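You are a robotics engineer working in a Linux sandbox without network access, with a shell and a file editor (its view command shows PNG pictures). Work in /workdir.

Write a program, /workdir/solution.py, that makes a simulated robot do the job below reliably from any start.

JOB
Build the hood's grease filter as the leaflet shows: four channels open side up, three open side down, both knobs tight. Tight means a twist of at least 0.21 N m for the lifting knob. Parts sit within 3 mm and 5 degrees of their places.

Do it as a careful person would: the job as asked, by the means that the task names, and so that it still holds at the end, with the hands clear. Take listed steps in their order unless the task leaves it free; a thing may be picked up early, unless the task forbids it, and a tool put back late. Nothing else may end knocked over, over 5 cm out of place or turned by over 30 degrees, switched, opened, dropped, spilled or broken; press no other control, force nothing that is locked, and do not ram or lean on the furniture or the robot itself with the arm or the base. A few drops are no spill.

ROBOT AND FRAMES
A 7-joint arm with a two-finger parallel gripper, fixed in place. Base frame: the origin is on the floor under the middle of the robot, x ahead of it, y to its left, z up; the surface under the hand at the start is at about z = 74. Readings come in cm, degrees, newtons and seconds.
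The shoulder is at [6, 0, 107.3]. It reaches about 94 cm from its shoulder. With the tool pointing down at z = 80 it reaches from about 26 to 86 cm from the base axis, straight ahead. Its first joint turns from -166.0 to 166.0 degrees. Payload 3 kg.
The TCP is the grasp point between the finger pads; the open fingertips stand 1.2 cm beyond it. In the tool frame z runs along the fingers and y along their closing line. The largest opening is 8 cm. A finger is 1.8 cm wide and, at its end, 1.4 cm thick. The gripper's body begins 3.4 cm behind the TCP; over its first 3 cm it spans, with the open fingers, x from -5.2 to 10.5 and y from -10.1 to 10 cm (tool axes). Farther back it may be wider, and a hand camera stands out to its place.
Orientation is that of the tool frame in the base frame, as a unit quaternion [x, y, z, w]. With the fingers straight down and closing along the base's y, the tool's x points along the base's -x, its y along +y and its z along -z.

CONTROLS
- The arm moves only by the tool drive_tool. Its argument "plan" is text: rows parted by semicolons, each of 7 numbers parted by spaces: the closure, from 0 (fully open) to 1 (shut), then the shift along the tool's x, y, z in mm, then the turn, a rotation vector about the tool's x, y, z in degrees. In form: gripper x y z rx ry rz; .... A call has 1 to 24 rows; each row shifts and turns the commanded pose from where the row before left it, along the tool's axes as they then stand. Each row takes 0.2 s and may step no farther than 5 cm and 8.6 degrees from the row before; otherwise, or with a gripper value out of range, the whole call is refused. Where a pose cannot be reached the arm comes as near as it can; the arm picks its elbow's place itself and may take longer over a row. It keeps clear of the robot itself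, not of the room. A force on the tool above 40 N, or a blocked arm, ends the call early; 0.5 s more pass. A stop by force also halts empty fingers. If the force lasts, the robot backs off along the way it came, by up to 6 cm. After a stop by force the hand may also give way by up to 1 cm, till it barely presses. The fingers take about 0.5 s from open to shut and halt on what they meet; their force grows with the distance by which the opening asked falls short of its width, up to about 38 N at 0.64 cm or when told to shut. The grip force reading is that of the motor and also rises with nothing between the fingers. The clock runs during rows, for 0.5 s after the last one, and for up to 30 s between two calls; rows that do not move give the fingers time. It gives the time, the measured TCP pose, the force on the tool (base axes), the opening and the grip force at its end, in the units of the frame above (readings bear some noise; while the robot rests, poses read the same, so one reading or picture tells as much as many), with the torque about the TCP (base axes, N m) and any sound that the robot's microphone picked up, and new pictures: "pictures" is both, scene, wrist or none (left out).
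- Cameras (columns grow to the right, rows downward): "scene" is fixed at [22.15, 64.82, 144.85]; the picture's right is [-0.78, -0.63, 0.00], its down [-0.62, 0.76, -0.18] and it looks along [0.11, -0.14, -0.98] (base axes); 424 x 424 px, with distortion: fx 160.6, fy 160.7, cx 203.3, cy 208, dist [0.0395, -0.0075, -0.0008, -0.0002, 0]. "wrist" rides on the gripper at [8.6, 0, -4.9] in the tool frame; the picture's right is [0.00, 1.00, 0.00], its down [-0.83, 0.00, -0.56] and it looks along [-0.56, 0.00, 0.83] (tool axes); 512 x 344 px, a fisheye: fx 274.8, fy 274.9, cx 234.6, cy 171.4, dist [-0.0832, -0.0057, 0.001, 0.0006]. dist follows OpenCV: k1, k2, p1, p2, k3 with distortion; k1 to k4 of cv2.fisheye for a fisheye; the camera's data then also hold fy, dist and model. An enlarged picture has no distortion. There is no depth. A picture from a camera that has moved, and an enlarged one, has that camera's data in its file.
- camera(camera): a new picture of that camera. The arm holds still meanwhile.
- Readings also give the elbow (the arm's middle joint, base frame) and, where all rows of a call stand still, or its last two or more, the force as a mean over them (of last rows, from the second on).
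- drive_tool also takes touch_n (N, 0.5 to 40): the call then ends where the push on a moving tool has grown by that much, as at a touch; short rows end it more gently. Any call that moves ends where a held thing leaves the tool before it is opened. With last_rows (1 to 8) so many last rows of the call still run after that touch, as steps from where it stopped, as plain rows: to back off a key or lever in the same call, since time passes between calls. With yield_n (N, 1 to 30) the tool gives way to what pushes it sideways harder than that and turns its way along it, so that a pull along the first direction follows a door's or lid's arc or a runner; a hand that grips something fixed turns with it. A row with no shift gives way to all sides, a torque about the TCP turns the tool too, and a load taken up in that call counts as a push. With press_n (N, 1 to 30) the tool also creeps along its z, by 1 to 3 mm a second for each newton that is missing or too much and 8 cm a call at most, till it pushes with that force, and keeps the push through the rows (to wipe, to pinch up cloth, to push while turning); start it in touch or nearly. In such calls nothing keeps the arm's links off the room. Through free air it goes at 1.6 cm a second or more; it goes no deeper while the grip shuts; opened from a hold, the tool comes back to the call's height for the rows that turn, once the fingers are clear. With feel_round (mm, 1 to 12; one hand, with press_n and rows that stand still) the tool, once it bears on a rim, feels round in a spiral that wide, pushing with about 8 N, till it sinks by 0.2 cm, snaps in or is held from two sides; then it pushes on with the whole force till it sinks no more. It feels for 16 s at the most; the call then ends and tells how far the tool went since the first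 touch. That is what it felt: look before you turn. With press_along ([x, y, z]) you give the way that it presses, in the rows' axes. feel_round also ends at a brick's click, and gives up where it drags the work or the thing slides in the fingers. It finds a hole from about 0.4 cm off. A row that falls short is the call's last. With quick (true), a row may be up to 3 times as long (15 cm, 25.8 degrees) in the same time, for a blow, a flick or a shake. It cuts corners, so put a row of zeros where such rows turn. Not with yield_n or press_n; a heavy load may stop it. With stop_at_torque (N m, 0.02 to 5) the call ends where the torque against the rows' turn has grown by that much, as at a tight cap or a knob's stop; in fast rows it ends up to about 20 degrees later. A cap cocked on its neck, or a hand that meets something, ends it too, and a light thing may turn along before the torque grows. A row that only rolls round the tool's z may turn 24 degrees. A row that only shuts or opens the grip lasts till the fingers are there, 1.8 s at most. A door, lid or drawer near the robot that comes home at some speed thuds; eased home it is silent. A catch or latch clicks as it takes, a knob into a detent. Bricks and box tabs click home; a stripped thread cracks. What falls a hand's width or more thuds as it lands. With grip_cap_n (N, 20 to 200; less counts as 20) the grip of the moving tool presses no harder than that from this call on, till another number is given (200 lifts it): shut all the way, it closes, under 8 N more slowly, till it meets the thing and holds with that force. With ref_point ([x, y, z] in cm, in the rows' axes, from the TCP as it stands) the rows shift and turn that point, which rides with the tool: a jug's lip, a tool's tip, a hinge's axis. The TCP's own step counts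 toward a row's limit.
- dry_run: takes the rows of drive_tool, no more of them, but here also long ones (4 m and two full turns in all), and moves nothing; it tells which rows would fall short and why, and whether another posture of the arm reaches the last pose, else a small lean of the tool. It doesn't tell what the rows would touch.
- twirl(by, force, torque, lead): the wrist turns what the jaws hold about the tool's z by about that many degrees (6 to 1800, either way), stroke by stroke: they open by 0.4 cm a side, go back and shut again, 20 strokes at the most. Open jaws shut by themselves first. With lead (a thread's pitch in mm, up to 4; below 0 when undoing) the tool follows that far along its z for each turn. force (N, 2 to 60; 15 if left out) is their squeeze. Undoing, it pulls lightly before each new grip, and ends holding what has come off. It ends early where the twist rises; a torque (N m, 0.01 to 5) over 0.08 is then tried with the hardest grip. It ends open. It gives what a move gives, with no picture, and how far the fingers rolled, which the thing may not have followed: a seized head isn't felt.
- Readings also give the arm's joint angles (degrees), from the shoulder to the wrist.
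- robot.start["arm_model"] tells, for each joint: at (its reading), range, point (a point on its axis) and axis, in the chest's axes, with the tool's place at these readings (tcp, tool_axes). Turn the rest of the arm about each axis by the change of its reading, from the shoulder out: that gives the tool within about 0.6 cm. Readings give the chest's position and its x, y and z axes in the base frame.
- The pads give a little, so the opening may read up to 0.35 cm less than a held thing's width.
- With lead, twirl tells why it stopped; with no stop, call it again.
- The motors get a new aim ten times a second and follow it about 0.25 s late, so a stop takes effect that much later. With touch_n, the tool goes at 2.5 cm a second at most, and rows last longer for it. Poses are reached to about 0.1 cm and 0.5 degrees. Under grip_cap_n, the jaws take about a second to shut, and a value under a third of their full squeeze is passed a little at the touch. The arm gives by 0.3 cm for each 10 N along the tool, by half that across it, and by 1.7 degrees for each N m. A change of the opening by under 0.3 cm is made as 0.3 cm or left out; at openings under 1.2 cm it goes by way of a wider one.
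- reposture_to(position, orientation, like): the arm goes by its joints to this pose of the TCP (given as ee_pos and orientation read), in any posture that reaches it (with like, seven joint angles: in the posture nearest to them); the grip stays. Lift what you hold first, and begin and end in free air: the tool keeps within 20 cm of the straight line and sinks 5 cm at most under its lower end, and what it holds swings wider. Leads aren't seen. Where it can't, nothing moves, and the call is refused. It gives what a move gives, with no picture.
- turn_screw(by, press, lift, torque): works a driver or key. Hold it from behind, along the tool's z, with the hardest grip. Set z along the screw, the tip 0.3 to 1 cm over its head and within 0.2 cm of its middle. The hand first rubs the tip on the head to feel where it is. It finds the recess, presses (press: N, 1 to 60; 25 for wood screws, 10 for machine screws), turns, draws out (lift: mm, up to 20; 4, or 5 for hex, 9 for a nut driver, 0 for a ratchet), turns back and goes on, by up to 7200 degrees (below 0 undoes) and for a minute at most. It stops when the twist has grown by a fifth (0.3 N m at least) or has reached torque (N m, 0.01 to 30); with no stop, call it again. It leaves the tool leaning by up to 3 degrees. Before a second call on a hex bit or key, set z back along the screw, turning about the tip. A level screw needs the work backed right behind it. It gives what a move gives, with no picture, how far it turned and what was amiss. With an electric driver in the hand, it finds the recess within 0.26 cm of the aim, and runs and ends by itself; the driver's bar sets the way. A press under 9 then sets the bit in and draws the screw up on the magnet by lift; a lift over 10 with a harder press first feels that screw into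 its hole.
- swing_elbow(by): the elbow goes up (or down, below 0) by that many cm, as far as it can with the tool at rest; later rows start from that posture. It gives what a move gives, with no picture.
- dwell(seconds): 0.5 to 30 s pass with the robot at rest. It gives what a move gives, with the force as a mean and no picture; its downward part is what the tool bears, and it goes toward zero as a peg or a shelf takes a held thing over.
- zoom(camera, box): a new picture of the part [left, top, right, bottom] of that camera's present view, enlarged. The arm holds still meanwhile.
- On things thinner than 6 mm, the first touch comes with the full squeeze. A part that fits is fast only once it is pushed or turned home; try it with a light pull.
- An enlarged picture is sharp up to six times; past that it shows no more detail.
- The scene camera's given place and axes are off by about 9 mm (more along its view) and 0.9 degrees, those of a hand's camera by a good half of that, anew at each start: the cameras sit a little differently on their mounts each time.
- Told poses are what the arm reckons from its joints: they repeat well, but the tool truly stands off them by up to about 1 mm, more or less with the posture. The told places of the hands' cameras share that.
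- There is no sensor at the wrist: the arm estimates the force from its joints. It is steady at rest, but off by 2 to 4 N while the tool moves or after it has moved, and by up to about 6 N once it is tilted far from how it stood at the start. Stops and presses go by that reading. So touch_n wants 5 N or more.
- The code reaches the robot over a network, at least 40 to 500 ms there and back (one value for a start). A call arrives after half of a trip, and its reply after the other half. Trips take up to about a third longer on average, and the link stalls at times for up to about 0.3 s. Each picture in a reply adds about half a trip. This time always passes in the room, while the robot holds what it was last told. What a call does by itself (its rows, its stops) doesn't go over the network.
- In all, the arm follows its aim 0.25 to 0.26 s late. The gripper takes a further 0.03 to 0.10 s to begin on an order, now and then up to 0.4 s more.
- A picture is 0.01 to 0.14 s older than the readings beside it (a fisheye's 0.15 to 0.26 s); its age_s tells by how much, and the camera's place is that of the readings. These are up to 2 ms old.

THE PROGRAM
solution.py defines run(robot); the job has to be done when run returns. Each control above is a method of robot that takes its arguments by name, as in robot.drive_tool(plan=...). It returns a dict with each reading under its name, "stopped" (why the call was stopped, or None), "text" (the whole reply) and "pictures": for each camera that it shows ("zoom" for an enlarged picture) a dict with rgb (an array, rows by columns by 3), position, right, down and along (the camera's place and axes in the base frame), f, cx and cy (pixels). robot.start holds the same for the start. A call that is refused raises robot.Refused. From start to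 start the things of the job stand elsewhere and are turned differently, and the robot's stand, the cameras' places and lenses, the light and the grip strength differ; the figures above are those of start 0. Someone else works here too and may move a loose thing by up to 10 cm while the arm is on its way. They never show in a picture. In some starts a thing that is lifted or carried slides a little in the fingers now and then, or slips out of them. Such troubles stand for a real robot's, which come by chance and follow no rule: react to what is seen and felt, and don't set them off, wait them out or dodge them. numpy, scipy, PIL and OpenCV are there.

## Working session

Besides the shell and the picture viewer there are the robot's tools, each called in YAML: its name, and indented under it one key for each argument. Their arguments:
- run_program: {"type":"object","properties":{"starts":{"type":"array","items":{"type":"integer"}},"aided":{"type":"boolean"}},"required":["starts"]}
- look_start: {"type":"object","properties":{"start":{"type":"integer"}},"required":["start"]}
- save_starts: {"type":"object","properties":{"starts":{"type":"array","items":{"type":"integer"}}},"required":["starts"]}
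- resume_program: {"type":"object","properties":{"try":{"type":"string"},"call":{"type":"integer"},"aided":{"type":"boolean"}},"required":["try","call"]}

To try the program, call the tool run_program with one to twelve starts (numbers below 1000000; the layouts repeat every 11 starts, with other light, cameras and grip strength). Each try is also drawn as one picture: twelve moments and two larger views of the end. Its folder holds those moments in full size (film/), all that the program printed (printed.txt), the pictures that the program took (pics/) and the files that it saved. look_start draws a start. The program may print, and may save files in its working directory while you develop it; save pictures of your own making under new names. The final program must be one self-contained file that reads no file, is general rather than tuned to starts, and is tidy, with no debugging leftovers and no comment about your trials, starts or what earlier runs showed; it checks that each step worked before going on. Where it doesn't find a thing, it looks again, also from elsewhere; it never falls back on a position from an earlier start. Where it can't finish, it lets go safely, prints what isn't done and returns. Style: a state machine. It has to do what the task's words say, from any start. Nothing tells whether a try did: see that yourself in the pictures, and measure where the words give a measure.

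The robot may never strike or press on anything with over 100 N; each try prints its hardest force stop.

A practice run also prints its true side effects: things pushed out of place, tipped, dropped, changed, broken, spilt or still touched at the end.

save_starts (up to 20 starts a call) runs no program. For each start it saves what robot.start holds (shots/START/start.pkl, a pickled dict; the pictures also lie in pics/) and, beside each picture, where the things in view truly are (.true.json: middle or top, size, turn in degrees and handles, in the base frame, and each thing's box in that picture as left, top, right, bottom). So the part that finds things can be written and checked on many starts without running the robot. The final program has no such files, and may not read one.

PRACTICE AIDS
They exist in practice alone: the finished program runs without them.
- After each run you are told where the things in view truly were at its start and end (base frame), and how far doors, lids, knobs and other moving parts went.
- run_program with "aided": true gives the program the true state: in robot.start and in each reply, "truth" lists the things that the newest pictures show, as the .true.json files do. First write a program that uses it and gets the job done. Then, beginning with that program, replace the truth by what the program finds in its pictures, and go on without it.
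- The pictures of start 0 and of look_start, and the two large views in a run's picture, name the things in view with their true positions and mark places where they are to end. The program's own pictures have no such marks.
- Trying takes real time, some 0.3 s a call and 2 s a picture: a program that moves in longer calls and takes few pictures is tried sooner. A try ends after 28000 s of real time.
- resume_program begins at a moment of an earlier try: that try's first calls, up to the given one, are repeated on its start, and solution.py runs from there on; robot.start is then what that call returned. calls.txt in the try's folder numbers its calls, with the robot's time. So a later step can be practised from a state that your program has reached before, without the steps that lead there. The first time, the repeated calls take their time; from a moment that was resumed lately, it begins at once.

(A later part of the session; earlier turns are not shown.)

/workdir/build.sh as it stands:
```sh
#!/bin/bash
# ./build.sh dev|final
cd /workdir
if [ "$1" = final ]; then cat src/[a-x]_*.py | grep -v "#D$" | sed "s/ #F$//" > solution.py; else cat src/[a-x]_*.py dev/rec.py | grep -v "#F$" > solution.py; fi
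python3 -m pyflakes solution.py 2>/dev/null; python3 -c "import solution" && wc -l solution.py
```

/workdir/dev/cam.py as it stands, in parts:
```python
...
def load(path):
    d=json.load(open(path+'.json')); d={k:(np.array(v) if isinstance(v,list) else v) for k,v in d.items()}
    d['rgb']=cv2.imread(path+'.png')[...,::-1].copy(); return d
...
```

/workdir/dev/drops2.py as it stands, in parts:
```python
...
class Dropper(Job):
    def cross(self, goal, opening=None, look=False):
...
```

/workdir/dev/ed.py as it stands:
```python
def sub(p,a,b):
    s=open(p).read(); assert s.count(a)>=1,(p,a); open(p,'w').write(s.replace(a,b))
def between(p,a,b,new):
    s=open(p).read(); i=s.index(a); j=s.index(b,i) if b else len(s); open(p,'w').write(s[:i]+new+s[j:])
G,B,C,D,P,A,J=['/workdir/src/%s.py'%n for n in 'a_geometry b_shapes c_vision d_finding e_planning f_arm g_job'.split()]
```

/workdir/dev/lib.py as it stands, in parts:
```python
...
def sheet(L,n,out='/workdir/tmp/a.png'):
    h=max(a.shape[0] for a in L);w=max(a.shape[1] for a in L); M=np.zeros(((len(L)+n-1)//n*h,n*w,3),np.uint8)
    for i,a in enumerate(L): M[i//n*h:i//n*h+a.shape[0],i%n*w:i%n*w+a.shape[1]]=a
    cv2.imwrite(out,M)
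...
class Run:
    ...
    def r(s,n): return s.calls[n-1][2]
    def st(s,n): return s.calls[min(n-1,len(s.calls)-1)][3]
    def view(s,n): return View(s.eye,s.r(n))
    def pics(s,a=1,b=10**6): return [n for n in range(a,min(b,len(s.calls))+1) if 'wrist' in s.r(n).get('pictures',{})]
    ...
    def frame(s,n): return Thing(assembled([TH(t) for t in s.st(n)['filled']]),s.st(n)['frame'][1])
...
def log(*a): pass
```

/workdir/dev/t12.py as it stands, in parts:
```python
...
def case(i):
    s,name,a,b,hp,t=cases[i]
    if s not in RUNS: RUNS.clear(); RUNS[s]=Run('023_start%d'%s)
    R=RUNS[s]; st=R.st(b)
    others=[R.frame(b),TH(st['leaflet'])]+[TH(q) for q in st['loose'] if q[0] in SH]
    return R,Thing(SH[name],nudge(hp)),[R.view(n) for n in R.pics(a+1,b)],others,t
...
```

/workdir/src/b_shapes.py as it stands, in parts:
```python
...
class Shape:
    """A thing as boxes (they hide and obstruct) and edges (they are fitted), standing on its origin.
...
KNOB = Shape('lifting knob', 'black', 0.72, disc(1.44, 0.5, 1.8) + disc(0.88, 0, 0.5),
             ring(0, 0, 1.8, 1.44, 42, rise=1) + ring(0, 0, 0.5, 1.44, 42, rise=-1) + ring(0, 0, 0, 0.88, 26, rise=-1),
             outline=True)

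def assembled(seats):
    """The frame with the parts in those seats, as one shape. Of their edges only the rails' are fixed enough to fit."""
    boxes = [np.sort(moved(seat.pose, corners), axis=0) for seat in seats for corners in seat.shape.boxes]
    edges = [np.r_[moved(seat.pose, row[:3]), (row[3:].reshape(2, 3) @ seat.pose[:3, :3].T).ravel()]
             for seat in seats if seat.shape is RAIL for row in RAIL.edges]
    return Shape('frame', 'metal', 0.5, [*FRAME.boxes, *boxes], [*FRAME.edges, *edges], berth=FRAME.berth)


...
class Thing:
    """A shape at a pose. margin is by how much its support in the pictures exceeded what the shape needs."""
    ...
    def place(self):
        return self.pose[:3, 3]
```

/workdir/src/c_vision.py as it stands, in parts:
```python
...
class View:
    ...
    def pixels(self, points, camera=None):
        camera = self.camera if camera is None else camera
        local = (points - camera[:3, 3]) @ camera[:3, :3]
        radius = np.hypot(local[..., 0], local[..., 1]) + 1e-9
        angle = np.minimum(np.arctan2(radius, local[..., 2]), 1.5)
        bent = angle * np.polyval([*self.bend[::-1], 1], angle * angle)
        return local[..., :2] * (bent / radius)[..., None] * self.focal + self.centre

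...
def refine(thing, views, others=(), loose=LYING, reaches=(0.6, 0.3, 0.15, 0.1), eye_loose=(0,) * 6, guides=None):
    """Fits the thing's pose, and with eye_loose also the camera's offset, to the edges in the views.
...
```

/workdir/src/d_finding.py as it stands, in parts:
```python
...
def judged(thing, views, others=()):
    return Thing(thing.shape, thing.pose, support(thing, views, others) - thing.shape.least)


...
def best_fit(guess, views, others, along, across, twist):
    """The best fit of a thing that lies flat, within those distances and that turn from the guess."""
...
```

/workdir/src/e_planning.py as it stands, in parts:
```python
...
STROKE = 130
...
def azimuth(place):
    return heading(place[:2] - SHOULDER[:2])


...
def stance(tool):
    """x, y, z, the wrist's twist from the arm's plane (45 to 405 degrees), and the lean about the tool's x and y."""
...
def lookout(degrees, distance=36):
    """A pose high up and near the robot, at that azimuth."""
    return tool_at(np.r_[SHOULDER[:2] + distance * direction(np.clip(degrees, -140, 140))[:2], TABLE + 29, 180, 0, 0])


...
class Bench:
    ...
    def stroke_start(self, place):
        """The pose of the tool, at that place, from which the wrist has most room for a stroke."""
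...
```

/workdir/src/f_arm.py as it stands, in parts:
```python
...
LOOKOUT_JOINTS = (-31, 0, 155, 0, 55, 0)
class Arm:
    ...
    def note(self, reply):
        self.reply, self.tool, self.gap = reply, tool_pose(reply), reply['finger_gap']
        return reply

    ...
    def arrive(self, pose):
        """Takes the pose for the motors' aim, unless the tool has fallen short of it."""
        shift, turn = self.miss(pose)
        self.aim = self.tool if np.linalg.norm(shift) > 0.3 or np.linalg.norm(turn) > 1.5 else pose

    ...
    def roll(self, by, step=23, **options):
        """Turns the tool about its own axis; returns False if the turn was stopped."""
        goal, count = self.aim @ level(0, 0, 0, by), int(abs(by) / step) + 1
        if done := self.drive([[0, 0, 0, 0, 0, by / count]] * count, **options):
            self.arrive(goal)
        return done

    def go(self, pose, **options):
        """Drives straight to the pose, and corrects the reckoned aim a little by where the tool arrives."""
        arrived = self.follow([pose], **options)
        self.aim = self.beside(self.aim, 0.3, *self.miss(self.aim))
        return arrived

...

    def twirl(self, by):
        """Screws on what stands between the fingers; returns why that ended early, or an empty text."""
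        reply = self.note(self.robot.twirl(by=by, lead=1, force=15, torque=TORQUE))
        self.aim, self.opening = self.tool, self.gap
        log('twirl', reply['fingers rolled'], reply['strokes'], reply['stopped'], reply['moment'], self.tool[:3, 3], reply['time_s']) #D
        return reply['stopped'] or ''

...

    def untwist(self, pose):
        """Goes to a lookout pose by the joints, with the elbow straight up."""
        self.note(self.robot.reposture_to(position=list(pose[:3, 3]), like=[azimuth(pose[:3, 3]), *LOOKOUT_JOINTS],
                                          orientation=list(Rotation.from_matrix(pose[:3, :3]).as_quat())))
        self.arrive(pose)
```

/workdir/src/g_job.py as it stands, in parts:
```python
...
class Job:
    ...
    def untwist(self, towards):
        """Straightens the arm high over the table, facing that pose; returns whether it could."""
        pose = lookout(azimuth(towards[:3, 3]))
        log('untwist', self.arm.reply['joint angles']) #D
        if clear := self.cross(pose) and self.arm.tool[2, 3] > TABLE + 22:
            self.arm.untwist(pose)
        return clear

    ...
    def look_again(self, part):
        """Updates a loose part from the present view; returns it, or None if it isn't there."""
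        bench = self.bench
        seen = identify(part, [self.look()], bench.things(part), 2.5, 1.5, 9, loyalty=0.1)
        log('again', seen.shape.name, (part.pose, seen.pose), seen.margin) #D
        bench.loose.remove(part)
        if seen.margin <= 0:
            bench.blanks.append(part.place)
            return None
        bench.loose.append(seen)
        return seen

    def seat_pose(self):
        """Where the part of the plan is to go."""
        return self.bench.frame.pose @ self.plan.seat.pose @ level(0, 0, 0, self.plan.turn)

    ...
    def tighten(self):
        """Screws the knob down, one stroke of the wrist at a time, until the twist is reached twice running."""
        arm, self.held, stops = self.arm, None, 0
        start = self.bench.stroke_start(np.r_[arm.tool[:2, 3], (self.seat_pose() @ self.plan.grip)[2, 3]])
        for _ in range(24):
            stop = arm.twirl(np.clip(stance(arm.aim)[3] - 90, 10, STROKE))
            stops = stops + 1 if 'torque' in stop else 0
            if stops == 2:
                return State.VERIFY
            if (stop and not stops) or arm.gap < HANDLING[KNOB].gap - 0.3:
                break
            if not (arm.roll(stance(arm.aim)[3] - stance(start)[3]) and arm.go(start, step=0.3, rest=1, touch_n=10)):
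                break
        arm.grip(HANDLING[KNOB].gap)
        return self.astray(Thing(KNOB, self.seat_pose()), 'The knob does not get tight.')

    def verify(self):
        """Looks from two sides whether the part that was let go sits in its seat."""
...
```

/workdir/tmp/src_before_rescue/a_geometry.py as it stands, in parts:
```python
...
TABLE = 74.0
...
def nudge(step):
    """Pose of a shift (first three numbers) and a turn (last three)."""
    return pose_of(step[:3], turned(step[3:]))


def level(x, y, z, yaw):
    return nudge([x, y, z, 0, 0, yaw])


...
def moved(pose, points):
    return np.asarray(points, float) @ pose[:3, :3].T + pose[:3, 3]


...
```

```bash
cd /workdir; cat > tmp/x.py <<'E'
import pickle
cases=pickle.load(open('/workdir/tmp/cases.pkl','rb'))
for i,c in enumerate(cases):
    if 'comb' not in c[1]: print(i,c[0],c[1][-5:],c[2],c[3],c[5] and (c[5]['centre'][2],c[5]['tilt']),end=' | ')
E
python3 tmp/x.py; cat > tmp/e.py <<'E'
exec(open('/workdir/dev/ed.py').read())
sub(P,"np.clip(degrees, -140, 140)","np.clip(degrees, -95, 95)")
sub(A,'''    def twirl(self, by):''','''    def twirl(self, by, squeeze):''')
sub(A,"force=15,","force=squeeze,")
sub(J,'''        arm, self.held, stops = self.arm, None, 0
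''','''        arm, self.held, stops, squeeze = self.arm, None, 0, 15
''')
sub(J,'''        for _ in range(24):
            stop = arm.twirl(np.clip(stance(arm.aim)[3] - 90, 10, STROKE))
            stops = stops + 1 if 'torque' in stop else 0
''','''        for _ in range(30):
            stop = arm.twirl(np.clip(stance(arm.aim)[3] - 90, 10, STROKE), squeeze)
            stops, squeeze = (stops + 1, 35) if 'torque' in stop else (0, squeeze)
''')
sub(J,'''        if seen.margin <= 0:
            bench.blanks.append(part.place)
            return None
''','''        if seen.margin <= min(0, 0.58 - seen.shape.least):
            bench.blanks.append(part.place)
            return None
        seen.margin = max(seen.margin, 0.02)
''')
E
python3 tmp/e.py
cat > tmp/sn.py <<'E'
for f in (35,35,35,25,25,60,15):
    start = bench.stroke_start(np.r_[arm.tool[:2, 3], (job.seat_pose() @ job.plan.grip)[2, 3]])
    arm.roll(stance(arm.aim)[3] - stance(start)[3]); arm.go(start, step=0.3, rest=1, touch_n=10)
    print(f, arm.twirl(130,f), arm.reply['fingers rolled'], arm.reply['strokes'])
print(job.verify())
E
python3 dev/mk.py 033_start3 446 tmp/sn.py
```

```text
0 0  knob 30 38 (74.9, 0) | 1 0  knob 47 55 (74.9, 0) | 2 0  knob 66 74 (74.9, 0) | 3 0  knob 85 92 (74.9, 0) | 4 0  rail 103 110 (74.4, 0) | 5 0 e up) 123 130 (74.8, 180) | 7 1  knob 53 60 (74.9, 0) | 9 1  knob 88 96 (74.9, 0) | 11 1  knob 123 131 (74.9, 0) | 13 1  rail 156 162 (74.4, 0) | 14 1 e up) 173 181 (75.7, 28) | 15 1 down) 193 200 (75.9, 27) | 16 1 e up) 212 219 None | 18 2  knob 48 56 (74.9, 0) | 20 2  knob 85 92 (74.9, 0) | 22 2  knob 136 144 (74.9, 0) | 23 2  knob 155 163 (74.9, 0) | 24 2  rail 179 186 (76.0, 0) | 25 2 e up) 199 206 None | 26 2 down) 217 224 (77.0, 151) | 27 4 e up) 78 86 None | 28 4 down) 97 104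 None | 29 4  knob 122 129 None | 31 5  rail 202 205 None | 32 5 down) 216 223 (79.6, 156) | 33 5  knob 234 241 (79.0, 0) | 35 6 down) 166 173 (75.6, 155) | 36 6  rail 184 191 (79.0, 13) | 37 7 down) 185 193 None | 38 7 down) 204 212 None | 39 7  knob 225 232 None | 40 8 down) 203 211 (78.6, 161) | 41 8  rail 225 232 (75.1, 11) | 42 8  knob 243 250 (75.9, 25) | 43 9  rail 252 259 (78.9, 14) | 44 9  knob 271 278 (79.0, 0) | 45 10  knob 351 354 (1.5, 90) | 46 10  knob 367 373 (79.9, 0) | ['run', 'tighten'] 11 None [26.46, 30.68, 80.69]
```

resume_program:
  try: "033_start3"
  call: 446
  aided: true

```text
start 3: the program ran to its end; ended at 1461 s after 24 calls; force stops 0; side effects: none; picture: runs/034_start3/film.png
truly, at the start (base frame, cm): 
truly, at the end (base frame, cm): filter frame middle [33.9, 38.5, 77.2], turned 136.0 degrees; baffle channel middle [36.0, 36.5, 75.1], turned 137.0 degrees; baffle channel middle [40.4, 32.4, 75.1], turned -43.0 degrees; baffle channel middle [27.4, 44.7, 75.1], turned -44.0 degrees; baffle channel middle [31.7, 40.7, 75.1], turned -44.0 degrees; baffle channel middle [38.3, 34.4, 77.2], turned 136.0 degrees; baffle channel middle [29.5, 42.8, 77.2], turned 136.0 degrees; baffle channel middle [33.9, 38.6, 77.2], turned 136.0 degrees; spacer comb middle [29.7, 34.2, 76.7], turned -43.0 degrees; end rail middle [26.9, 31.2, 78.5], turned 136.0 degrees; spacer comb middle [38.0, 42.8, 76.7], turned -44.0 degrees; end rail middle [40.7, 45.8, 78.6], turned -43.0 degrees; lifting knob middle [70.8, 3.0, 74.9], turned 129.0 degrees; lifting knob middle [26.4, 30.7, 79.9], turned -96.0 degrees
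35 the twist at the wrist rose to the torque asked for 1.0 2
35 the twist at the wrist rose to the torque asked for 1.0 2
35 the twist at the wrist rose to the torque asked for 1.0 2
25 the twist at the wrist rose to the torque asked for 30.0 2
25 the twist at the wrist rose to the torque asked for 2.0 2
60 the twist at the wrist rose to the torque asked for 1.0 2
15 the twist at the wrist rose to the torque asked for 97.0 4
State.CHOOSE
```

```bash
cd /workdir; grep -n "squeeze\|np.clip(degrees\|0.58 - seen" src/*.py; grep -n "def untwist" -A8 src/g_job.py; ls runs | tail -3; tail -3 runs/034_start3/log.txt | cut -c1-200
```

```text
src/e_planning.py:45:    return tool_at(np.r_[SHOULDER[:2] + distance * direction(np.clip(degrees, -95, 95))[:2], TABLE + 29, 180, 0, 0])
src/f_arm.py:97:    def twirl(self, by, squeeze):
src/f_arm.py:99:        reply = self.note(self.robot.twirl(by=by, lead=1, force=squeeze, torque=TORQUE))
src/g_job.py:142:        if seen.margin <= min(0, 0.58 - seen.shape.least):
src/g_job.py:333:        arm, self.held, stops, squeeze = self.arm, None, 0, 15
src/g_job.py:336:            stop = arm.twirl(np.clip(stance(arm.aim)[3] - 90, 10, STROKE), squeeze)
src/g_job.py:337:            stops, squeeze = (stops + 1, 35) if 'torque' in stop else (0, squeeze)
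60:    def untwist(self, towards):
61-        """Straightens the arm high over the table, facing that pose; returns whether it could."""
62-        pose = lookout(azimuth(towards[:3, 3]))
63-        log('untwist', self.arm.reply['joint angles']) #D
64-        if clear := self.cross(pose) and self.arm.tool[2, 3] > TABLE + 22:
65-            self.arm.untwist(pose)
66-        return clear
67-
68-    def travel(self, goal, opening=None, look=True):
033_start8
033_start9
034_start3
24 verify 2 d[0.01 0.01 -0.01 0.00 0.00 0.00] 0.01 0.85
24 real time 181.53 robot time 1460.80 NoneType: None
```

```bash
cd /workdir; cat > tmp/e.py <<'E'
exec(open('/workdir/dev/ed.py').read())
between(A,"    def untwist(self, pose):","",'''    def untwist(self, pose):
        """Goes to a lookout pose by the joints, with the elbow straight up; returns whether there was such a way."""
        try:
            self.note(self.robot.reposture_to(position=list(pose[:3, 3]), like=[azimuth(pose[:3, 3]), *LOOKOUT_JOINTS],
                                              orientation=list(Rotation.from_matrix(pose[:3, :3]).as_quat())))
        except self.robot.Refused:
            return False
        self.arrive(pose)
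        return True
''')
sub(J,'''        if clear := self.cross(pose) and self.arm.tool[2, 3] > TABLE + 22:
            self.arm.untwist(pose)
        return clear
''','''        return self.cross(pose) and self.arm.tool[2, 3] > TABLE + 22 and self.arm.untwist(pose)
''')
sub(B,'''def assembled(seats):''','''def laid(shape, pose, name):
    """The shape in another attitude, which the pose gives."""
    edges = np.hstack([moved(pose, shape.edges[:, :3]), *(part @ pose[:3, :3].T for part in np.split(shape.edges[:, 3:], 2, 1))])
    return Shape(name, shape.colour, shape.least + 0.02, [np.sort(moved(pose, corners), axis=0) for corners in shape.boxes],
                 edges, shape.outline)


WHEEL = laid(KNOB, nudge([1.15, 0, 1.44, 0, -90, 0]), 'lifting knob (on its side)')
UPENDED = laid(KNOB, nudge([0, 0, 1.8, 0, 180, 0]), 'lifting knob (upside down)')


def assembled(seats):''')
E
python3 tmp/e.py; cat > tmp/x.py <<'E'
exec(open('/workdir/dev/lib.py').read())
def cmp(place,views,others):
    out=[]
    for sh,yaws in ((KNOB,[0]),(UPENDED,[0]),(WHEEL,range(0,360,30))):
        out.append(max(best_fit(Thing(sh,level(*place[:2],TABLE,y)),views,others,1.5,1.5,0).margin+sh.least for y in yaws))
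    return '%.2f %.2f %.2f'%tuple(out)
L=[]
for name in ('033_start1','033_start8','033_start9','033_start0','033_start7','033_start6'):
    R=Run(name); log_=open(R.dir+'/log.txt').read().split('\n')
    for l in log_:
        w=l.split()
        if len(w)>3 and w[1] in('again','found') and w[2]=='lifting':
            n=int(w[0]); st=R.st(n+1)
            if n>460 and name!='033_start8' or name=='033_start9' and n>330: continue
            if w[1]=='found': p=np.array([float(w[4][1:]),float(w[5])]); views=[R.view(k) for k in R.pics(n-5,n)]
            else:
                ks=[t[1][:3,3] for t in st['loose'] if 'knob' in t[0]] or [R.st(n)['plan'][0][1][:3,3]]; p=min(ks,key=lambda k:np.linalg.norm(k-R.r(n)['ee_pos'])); views=[R.view(n)]
            print(name,n,w[1],p[:2].round(0),cmp(p,views,[R.frame(n)]))
            if name=='033_start1' and n>385 and len(L)<4:
                v=views[-1]; u,vv=v.pixels(np.r_[p[:2],75.]).astype(int); L.append(cv2.resize(np.clip(255*(v.rgb[max(vv-45,0):vv+45,max(u-45,0):u+45,::-1]/255)**.6,0,255).astype(np.uint8),None,fx=4,fy=4))
sheet(L,4)
E
python3 tmp/x.py
```

```text
033_start1 296 again [59.  7.] 0.87 0.87 0.83
033_start1 298 again [59.  7.] 0.80 0.68 0.81
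033_start1 367 again [82. 41.] 0.89 0.83 0.86
033_start1 373 again [75. 36.] 0.89 0.79 0.86
033_start1 374 again [75. 36.] 0.87 0.86 0.83
033_start1 376 again [75. 36.] 0.80 0.78 0.86
033_start1 390 found [60. 51.] 0.89 0.92 0.60
033_start1 394 again [60. 51.] 0.89 0.89 0.84
033_start1 396 again [59. 51.] 0.86 0.86 0.84
033_start8 310 again [ 52. -41.] 0.86 0.85 0.80
033_start8 312 again [ 52. -41.] 0.77 0.66 0.78
033_start8 380 again [ 35. -36.] 0.86 0.86 0.79
033_start8 383 again [ 35. -36.] 0.75 0.68 0.75
033_start8 398 found [39. -6.] 0.80 0.82 0.62
033_start8 400 again [39. -6.] 0.73 0.72 0.73
033_start8 406 again [36. -7.] 0.85 0.85 0.79
033_start8 409 again [36. -8.] 0.89 0.88 0.85
033_start8 411 again [36. -8.] 0.85 0.85 0.86
033_start8 461 again [52. 27.] 0.89 0.90 0.84
033_start8 463 again [52. 27.] 0.88 0.89 0.86
033_start9 322 again [ 37. -27.] 0.85 0.85 0.78
033_start9 324 again [ 44. -28.] 0.88 0.85 0.87
033_start0 332 again [64. 16.] 0.87 0.86 0.78
033_start0 334 again [65. 16.] 0.80 0.65 0.82
033_start0 406 again [71. 11.] 0.85 0.76 0.78
033_start0 408 again [71. 11.] 0.80 0.65 0.81
033_start0 422 found [44. 28.] 0.91 0.87 0.64
033_start0 423 again [44. 28.] 0.88 0.88 0.79
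033_start0 425 again [44. 28.] 0.87 0.81 0.84
033_start7 365 again [66.  9.] 0.83 0.83 0.80
033_start7 367 again [66.  9.] 0.78 0.66 0.79
033_start7 442 again [50.  2.] 0.86 0.86 0.81
033_start7 444 again [50.  2.] 0.77 0.72 0.77
033_start6 378 again [ 43. -32.] 0.84 0.84 0.79
033_start6 380 again [ 43. -32.] 0.77 0.68 0.76
033_start6 449 again [ 36. -38.] 0.86 0.86 0.80
033_start6 452 again [ 36. -38.] 0.73 0.67 0.75
```

View /workdir/tmp/a.png

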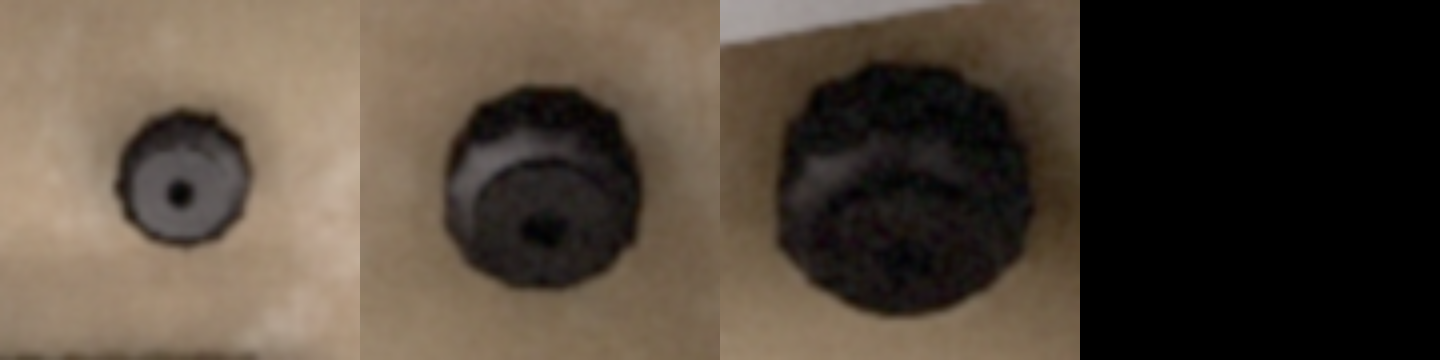

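```bash
cd /workdir; cat > tmp/x.py <<'E'
exec(open('/workdir/dev/t12.py').read().split("if __name__")[0])
def cmp(place,views,others):
    out=[]
    for sh in (KNOB,UPENDED):
        f=best_fit(Thing(sh,level(*place[:2],TABLE,0)),views,others,1.5,1.5,0)
        g=judged(refine(f,views,others,(1,1,1,0,0,0),(0.5,0.3,0.15,0.1)),views,others); out.append('z %.2f s %.2f/%.2f'%(g.place[2]-TABLE,f.margin+sh.least,g.margin+sh.least))
    return out
for i in (0,1,2,3,7,9,11,18,20,22,23):
    R,last,views,others,t=case(i); print(i,len(views),*cmp(t['centre'],views,others[:1]))
for name,n,p in (('033_start1',390,(59.7,51.4)),('033_start8',398,(39.4,-5.6)),('033_start0',422,(43.6,27.8))):
    R=Run(name); views=[R.view(k) for k in R.pics(n-6,n)]; print(name,len(views),*cmp(p,views,[R.frame(n)]))
E
python3 tmp/x.py
```

```text
0 6 z -0.05 s 0.89/0.89 z 0.45 s 0.80/0.89
1 6 z -0.02 s 0.89/0.89 z 0.48 s 0.75/0.89
2 6 z -0.01 s 0.90/0.90 z 0.49 s 0.79/0.90
3 6 z 0.00 s 0.89/0.89 z 0.50 s 0.81/0.89
7 6 z 0.04 s 0.90/0.90 z 0.54 s 0.78/0.90
9 6 z 0.05 s 0.88/0.88 z 0.55 s 0.71/0.88
11 6 z -0.02 s 0.82/0.82 z 0.29 s 0.79/0.80
18 6 z 0.02 s 0.89/0.89 z 0.52 s 0.83/0.89
20 6 z 0.01 s 0.89/0.89 z 0.51 s 0.83/0.89
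22 6 z -0.00 s 0.89/0.89 z 0.50 s 0.79/0.89
23 6 z -0.04 s 0.89/0.89 z 0.46 s 0.87/0.89
033_start1 6 z -0.36 s 0.89/0.92 z 0.14 s 0.92/0.92
033_start8 5 z -0.29 s 0.80/0.82 z 0.21 s 0.82/0.82
033_start0 6 z 0.01 s 0.91/0.91 z 0.51 s 0.87/0.91
```

```bash
cd /workdir && ls && wc -l src/*.py && cat build.sh && ls runs | tail -30
```

```text
build.sh
dev
pics
runs
shots
solution.py
src
start0
tmp
   94 src/a_geometry.py
  146 src/b_shapes.py
  197 src/c_vision.py
  260 src/d_finding.py
  377 src/e_planning.py
  126 src/f_arm.py
  466 src/g_job.py
 1666 total
#!/bin/bash
# ./build.sh dev|final
cd /workdir
if [ "$1" = final ]; then cat src/[a-x]_*.py | grep -v "#D$" | sed "s/ #F$//" > solution.py; else cat src/[a-x]_*.py dev/rec.py | grep -v "#F$" > solution.py; fi
python3 -m pyflakes solution.py 2>/dev/null; python3 -c "import solution" && wc -l solution.py
023_start10
023_start2
023_start3
023_start4
023_start5
023_start6
023_start7
023_start8
023_start9
024_start5
025_start2
026_start2
027_start2
028_start2
029_start2
030_start2
031_start2
032_start2
033_start0
033_start1
033_start10
033_start2
033_start3
033_start4
033_start5
033_start6
033_start7
033_start8
033_start9
034_start3
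```

```bash
cd /workdir && cat src/a_geometry.py src/b_shapes.py
```

```text
"""Builds the hood's grease filter in the leaflet's order.

Four channels open side up, two spacer combs, three channels open side down, two end rails, two knobs.
Everything is found with the hand camera, by fitting edge models of the parts to its pictures.
Lengths are in cm; a pose is a 4 x 4 matrix in the base frame.
"""
import enum
import itertools
from dataclasses import dataclass

import cv2
import numpy as np
from scipy.ndimage import maximum_filter
from scipy.spatial.transform import Rotation

TABLE = 74.0
UP = np.array([0.0, 0.0, 1.0])


# ---------------------------------------------------------------- poses

def pose_of(position=(0, 0, 0), rotation=np.eye(3)):
    pose = np.eye(4)
    pose[:3, :3], pose[:3, 3] = rotation, position
    return pose


def turned(degrees):
    """Rotation matrix of a rotation vector given in degrees."""
    return cv2.Rodrigues(np.radians(np.asarray(degrees, float)))[0]


def turn_of(rotation):
    return Rotation.from_matrix(rotation[:3, :3]).as_rotvec(degrees=True)


def nudge(step):
    """Pose of a shift (first three numbers) and a turn (last three)."""
    return pose_of(step[:3], turned(step[3:]))


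def level(x, y, z, yaw):
    return nudge([x, y, z, 0, 0, yaw])


def raised(pose, by):
    return level(0, 0, by, 0) @ pose


def inverse(pose):
    return pose_of(-pose[:3, 3] @ pose[:3, :3], pose[:3, :3].T)


def moved(pose, points):
    return np.asarray(points, float) @ pose[:3, :3].T + pose[:3, 3]


def heading(vector):
    return np.degrees(np.arctan2(vector[1], vector[0]))


def pointing(position, way, roll):
    """The pose whose x runs that way and which is rolled about it."""
    rise = heading([np.hypot(way[0], way[1]), way[2]])
    return level(*position, heading(way)) @ nudge([0, 0, 0, 0, -rise, 0]) @ nudge([0, 0, 0, roll, 0, 0])


def direction(degrees):
    return np.array([np.cos(np.radians(degrees)), np.sin(np.radians(degrees)), 0.0])


def wrapped(degrees, span=360):
    return (degrees + span / 2) % span - span / 2


def span(low, high, step):
    return np.linspace(low, high, int(np.ceil((high - low) / step - 1e-9)) + 1)


def box_distance(points, boxes):
    """Distance of each point from the nearest of the boxes; negative inside one."""
    beyond = np.maximum(boxes[None, :, 0] - points[:, None], points[:, None] - boxes[None, :, 1])
    return (np.linalg.norm(np.maximum(beyond, 0), axis=2) + np.minimum(beyond.max(axis=2), 0)).min(axis=1)


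def blocked(eye, points, boxes, beyond=False):
    """Whether the sight line to each point (or on through it) passes through one of the boxes."""
    rays = points - eye
    rays[np.abs(rays) < 1e-9] = 1e-9
    first = (boxes[:, 0, None] + 0.01 - eye) / rays
    second = (boxes[:, 1, None] - 0.01 - eye) / rays
    enter, leave = np.minimum(first, second).max(axis=2), np.maximum(first, second).min(axis=2)
    return ((leave > np.maximum(enter, 0)) & (beyond | (enter < 0.998))).any(axis=0)


# ---------------------------------------------------------------- what the things look like

def box(x0, x1, y0, y1, z0, z1):
    return np.sort([[x0, y0, z0], [x1, y1, z1]], axis=0)


def disc(size, z0, z1):
    """Boxes that fill a disc of that radius."""
    return [box(-x, x, -y, y, z0, z1) for x, y, _ in (size * direction(a) for a in range(10, 90, 10))]


def line(start, end, outward, spacing=0.4):
    """Samples along an edge: rows of point, tangent and the direction away from the face that it bounds."""
    start, end = np.array(start, float), np.array(end, float)
    length = np.linalg.norm(end - start)
    count = max(1, round(length / spacing))
    return [[*(start + (end - start) * (i + 0.5) / count), *((end - start) / length), *outward] for i in range(count)]


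def sides(x, y, z, spacing=0.4):
    return [row for s in (-1, 1) for row in line((-x, s * y, z), (x, s * y, z), (0, s, 0), spacing)]


def ends(x, y, z, spacing=0.15):
    return [row for s in (-1, 1) for row in line((s * x, -y, z), (s * x, y, z), (s, 0, 0), spacing)]


def ring(x, y, z, radius, count, facing=1, rise=0):
    return [[*([x, y, z] + radius * direction(a)), *direction(a + 90), *(facing * direction(a) + rise * UP)]
            for a in np.arange(count) * 360 / count]


def shifted(rows, x, y):
    return list(np.array(rows) + [x, y, 0, 0, 0, 0, 0, 0, 0])


def box_edges(boxes):
    rows = []
    for (low, high), axis, first, second in itertools.product(boxes, range(3), (0, 1), (0, 1)):
        start, outward = low.copy(), np.zeros(3)
        for other, far in (((axis + 1) % 3, first), ((axis + 2) % 3, second)):
            start[other], outward[other] = (high if far else low)[other], 0.7 if far else -0.7
        end = start.copy()
        end[axis] = high[axis]
        rows += line(start, end, outward, 0.1 if axis else 0.3)
    return rows


class Shape:
    """A thing as boxes (they hide and obstruct) and edges (they are fitted), standing on its origin.

    least is the support in the pictures from which it counts as seen. With outline, only the edges of its
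    silhouette show. berth is the room that the arm leaves it.
    """

    def __init__(self, name, colour, least, boxes, edges, outline=False, berth=0.1, grain=0.7):
        self.name, self.colour, self.least, self.outline, self.berth = name, colour, least, outline, berth
        self.boxes, self.edges = np.array(boxes, float), np.array(edges, float)
        self.size = self.boxes[:, 1].max(axis=0) - self.boxes[:, 0].min(axis=0)
        self.tops = np.array([(x, y, high[2]) for low, high in self.boxes
                              for x in span(low[0], high[0], grain) for y in span(low[1], high[1], grain)])
        self.crest = self.tops[self.tops[:, 2] > self.size[2] - 0.01]
        lengthwise = self.edges[np.abs(self.edges[:, 3]) > 0.999]
        self.lines = [line for line in np.unique(lengthwise[:, 1:3], axis=0)
                      if (lengthwise[:, 1:3] == line).all(axis=1).sum() > 40]
        self.cloud = np.vstack([self.tops, self.tops[::3] * [1, 1, 0]])
        self.bulk = np.array([corner for low, high in self.boxes if (high - low).max() > 2.5
                              for corner in itertools.product(*zip(low, high))])


def frame_shape():
    boxes, edges = [], sides(12.7, 11.87, 4.1) + ends(13.1, 8.2, 4.1, 0.4)
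    for s in (-1, 1):
        boxes += [box(-13.1, 13.1, s * 9.75, s * 11.87, 0, 4.1), box(-12.8, 12.8, s * 7.2, s * 9.7, 0, 0.3),
                  box(s * 12.8, s * 13.1, -11.9, 11.9, 0, 4.1), box(-0.3, 0.3, s * 10.5, s * 11.1, 4.1, 6.5)]
        edges += line((-12.6, s * 9.83, 4.1), (12.6, s * 9.83, 4.1), (0, -s, 0))
        edges += line((-12.6, s * 7.2, 0.3), (12.6, s * 7.2, 0.3), (0, -s, 0))
        edges += line((s * 12.84, -8.2, 4.1), (s * 12.84, 8.2, 4.1), (-s, 0, 0))
        for t in (-1, 1):
            boxes += [box(t * 12.8, t * 13.1, s * 8.3, s * 11.9, 4.1, 4.7),
                      box(t * 9.7, t * 10.3, s * 10.5, s * 11.1, 4.1, 4.8)]
            edges += line((t * 13.1, s * 8.4, 4.7), (t * 13.1, s * 11.8, 4.7), (t, 0, 0))
        for x in (-6, 0, 6):
            boxes.append(box(x - 0.7, x + 0.7, s * 7.8, s * 9.55, 0.3, 1.12))
            edges += shifted(ends(0.705, 0.8, 1.12, 0.25) + sides(0.65, 0.865, 1.12, 0.25), x, s * 8.665)
    return Shape('frame', 'metal', 0.6, boxes, edges, berth=0.25)


def leaflet_shape():
    boxes = [box(-21, 21, 13.4 * k / 14, 20.5 - 7 * k / 14, 0, 26.5 * k / 14) for k in range(1, 15)]
    edges = line((-21, 0, 0.1), (21, 0, 0.1), (0, -1, 0), 0.8)
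    for s in (-1, 1):
        edges += line((s * 21, 0, 0.1), (s * 21, 13.4, 26.5), (s, 0, 0), 0.8)
    return Shape('leaflet', 'paper', 0.4, boxes, edges, berth=2.0, grain=3.0)


CHANNEL_WALLS = [box(-9.55, 9.55, s * 1.88, s * 2.0, 0, 1.6) for s in (-1, 1)]
COMB_BOXES = [box(-12.7, 12.7, -0.7, 0.7, 0, 0.5)] + [box(s * a, s * b, -0.7, 0.7, 0.5, 1.62)
                                                       for s in (-1, 1) for a, b in ((2.1, 3.9), (8.1, 12.7))]
FRAME = frame_shape()
LEAFLET = leaflet_shape()
TROUGH = Shape('channel (open side up)', 'metal', 0.48, CHANNEL_WALLS + [box(-9.55, 9.55, -2, 2, 0, 0.12)],
               sides(9.4, 2.0, 1.6) + sides(9.4, 1.88, 0.12) + ends(9.55, 1.8, 0.12))
CAP = Shape('channel (open side down)', 'metal', 0.58, CHANNEL_WALLS + [box(-9.55, 9.55, -2, 2, 1.48, 1.6)],
            sides(9.4, 1.93, 1.6) + ends(9.53, 1.8, 1.6))
COMB = Shape('spacer comb', 'red', 0.5, COMB_BOXES, box_edges(COMB_BOXES), outline=True)
TOPPLED_BOXES = [np.sort(corners[:, [0, 2, 1]] + [0, -0.25, 0.7], axis=0) for corners in COMB_BOXES]
TOPPLED = Shape('spacer comb (on its side)', 'red', 0.52, TOPPLED_BOXES, box_edges(TOPPLED_BOXES), outline=True)
RAIL = Shape('end rail', 'metal', 0.55, [box(-12.7, 12.7, -1.8, 1.8, 0, 0.9)],
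             sides(12.5, 1.8, 0.9) + ends(12.7, 1.6, 0.9)
             + [row for x in (-10, 0, 10) for row in ring(x, 0.7, 0.9, 0.37, 12, -1)])
KNOB = Shape('lifting knob', 'black', 0.72, disc(1.44, 0.5, 1.8) + disc(0.88, 0, 0.5),
             ring(0, 0, 1.8, 1.44, 42, rise=1) + ring(0, 0, 0.5, 1.44, 42, rise=-1) + ring(0, 0, 0, 0.88, 26, rise=-1),
             outline=True)


def laid(shape, pose, name):
    """The shape in another attitude, which the pose gives."""
    edges = np.hstack([moved(pose, shape.edges[:, :3]), *(part @ pose[:3, :3].T for part in np.split(shape.edges[:, 3:], 2, 1))])
    return Shape(name, shape.colour, shape.least + 0.02, [np.sort(moved(pose, corners), axis=0) for corners in shape.boxes],
                 edges, shape.outline)


WHEEL = laid(KNOB, nudge([1.15, 0, 1.44, 0, -90, 0]), 'lifting knob (on its side)')
UPENDED = laid(KNOB, nudge([0, 0, 1.8, 0, 180, 0]), 'lifting knob (upside down)')


def assembled(seats):
    """The frame with the parts in those seats, as one shape. Of their edges only the rails' are fixed enough to fit."""
    boxes = [np.sort(moved(seat.pose, corners), axis=0) for seat in seats for corners in seat.shape.boxes]
    edges = [np.r_[moved(seat.pose, row[:3]), (row[3:].reshape(2, 3) @ seat.pose[:3, :3].T).ravel()]
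             for seat in seats if seat.shape is RAIL for row in RAIL.edges]
    return Shape('frame', 'metal', 0.5, [*FRAME.boxes, *boxes], [*FRAME.edges, *edges], berth=FRAME.berth)


@dataclass(eq=False)
class Thing:
    """A shape at a pose. margin is by how much its support in the pictures exceeded what the shape needs."""
    shape: Shape
    pose: np.ndarray
    margin: float = 0.0

    @property
    def place(self):
        return self.pose[:3, 3]
```

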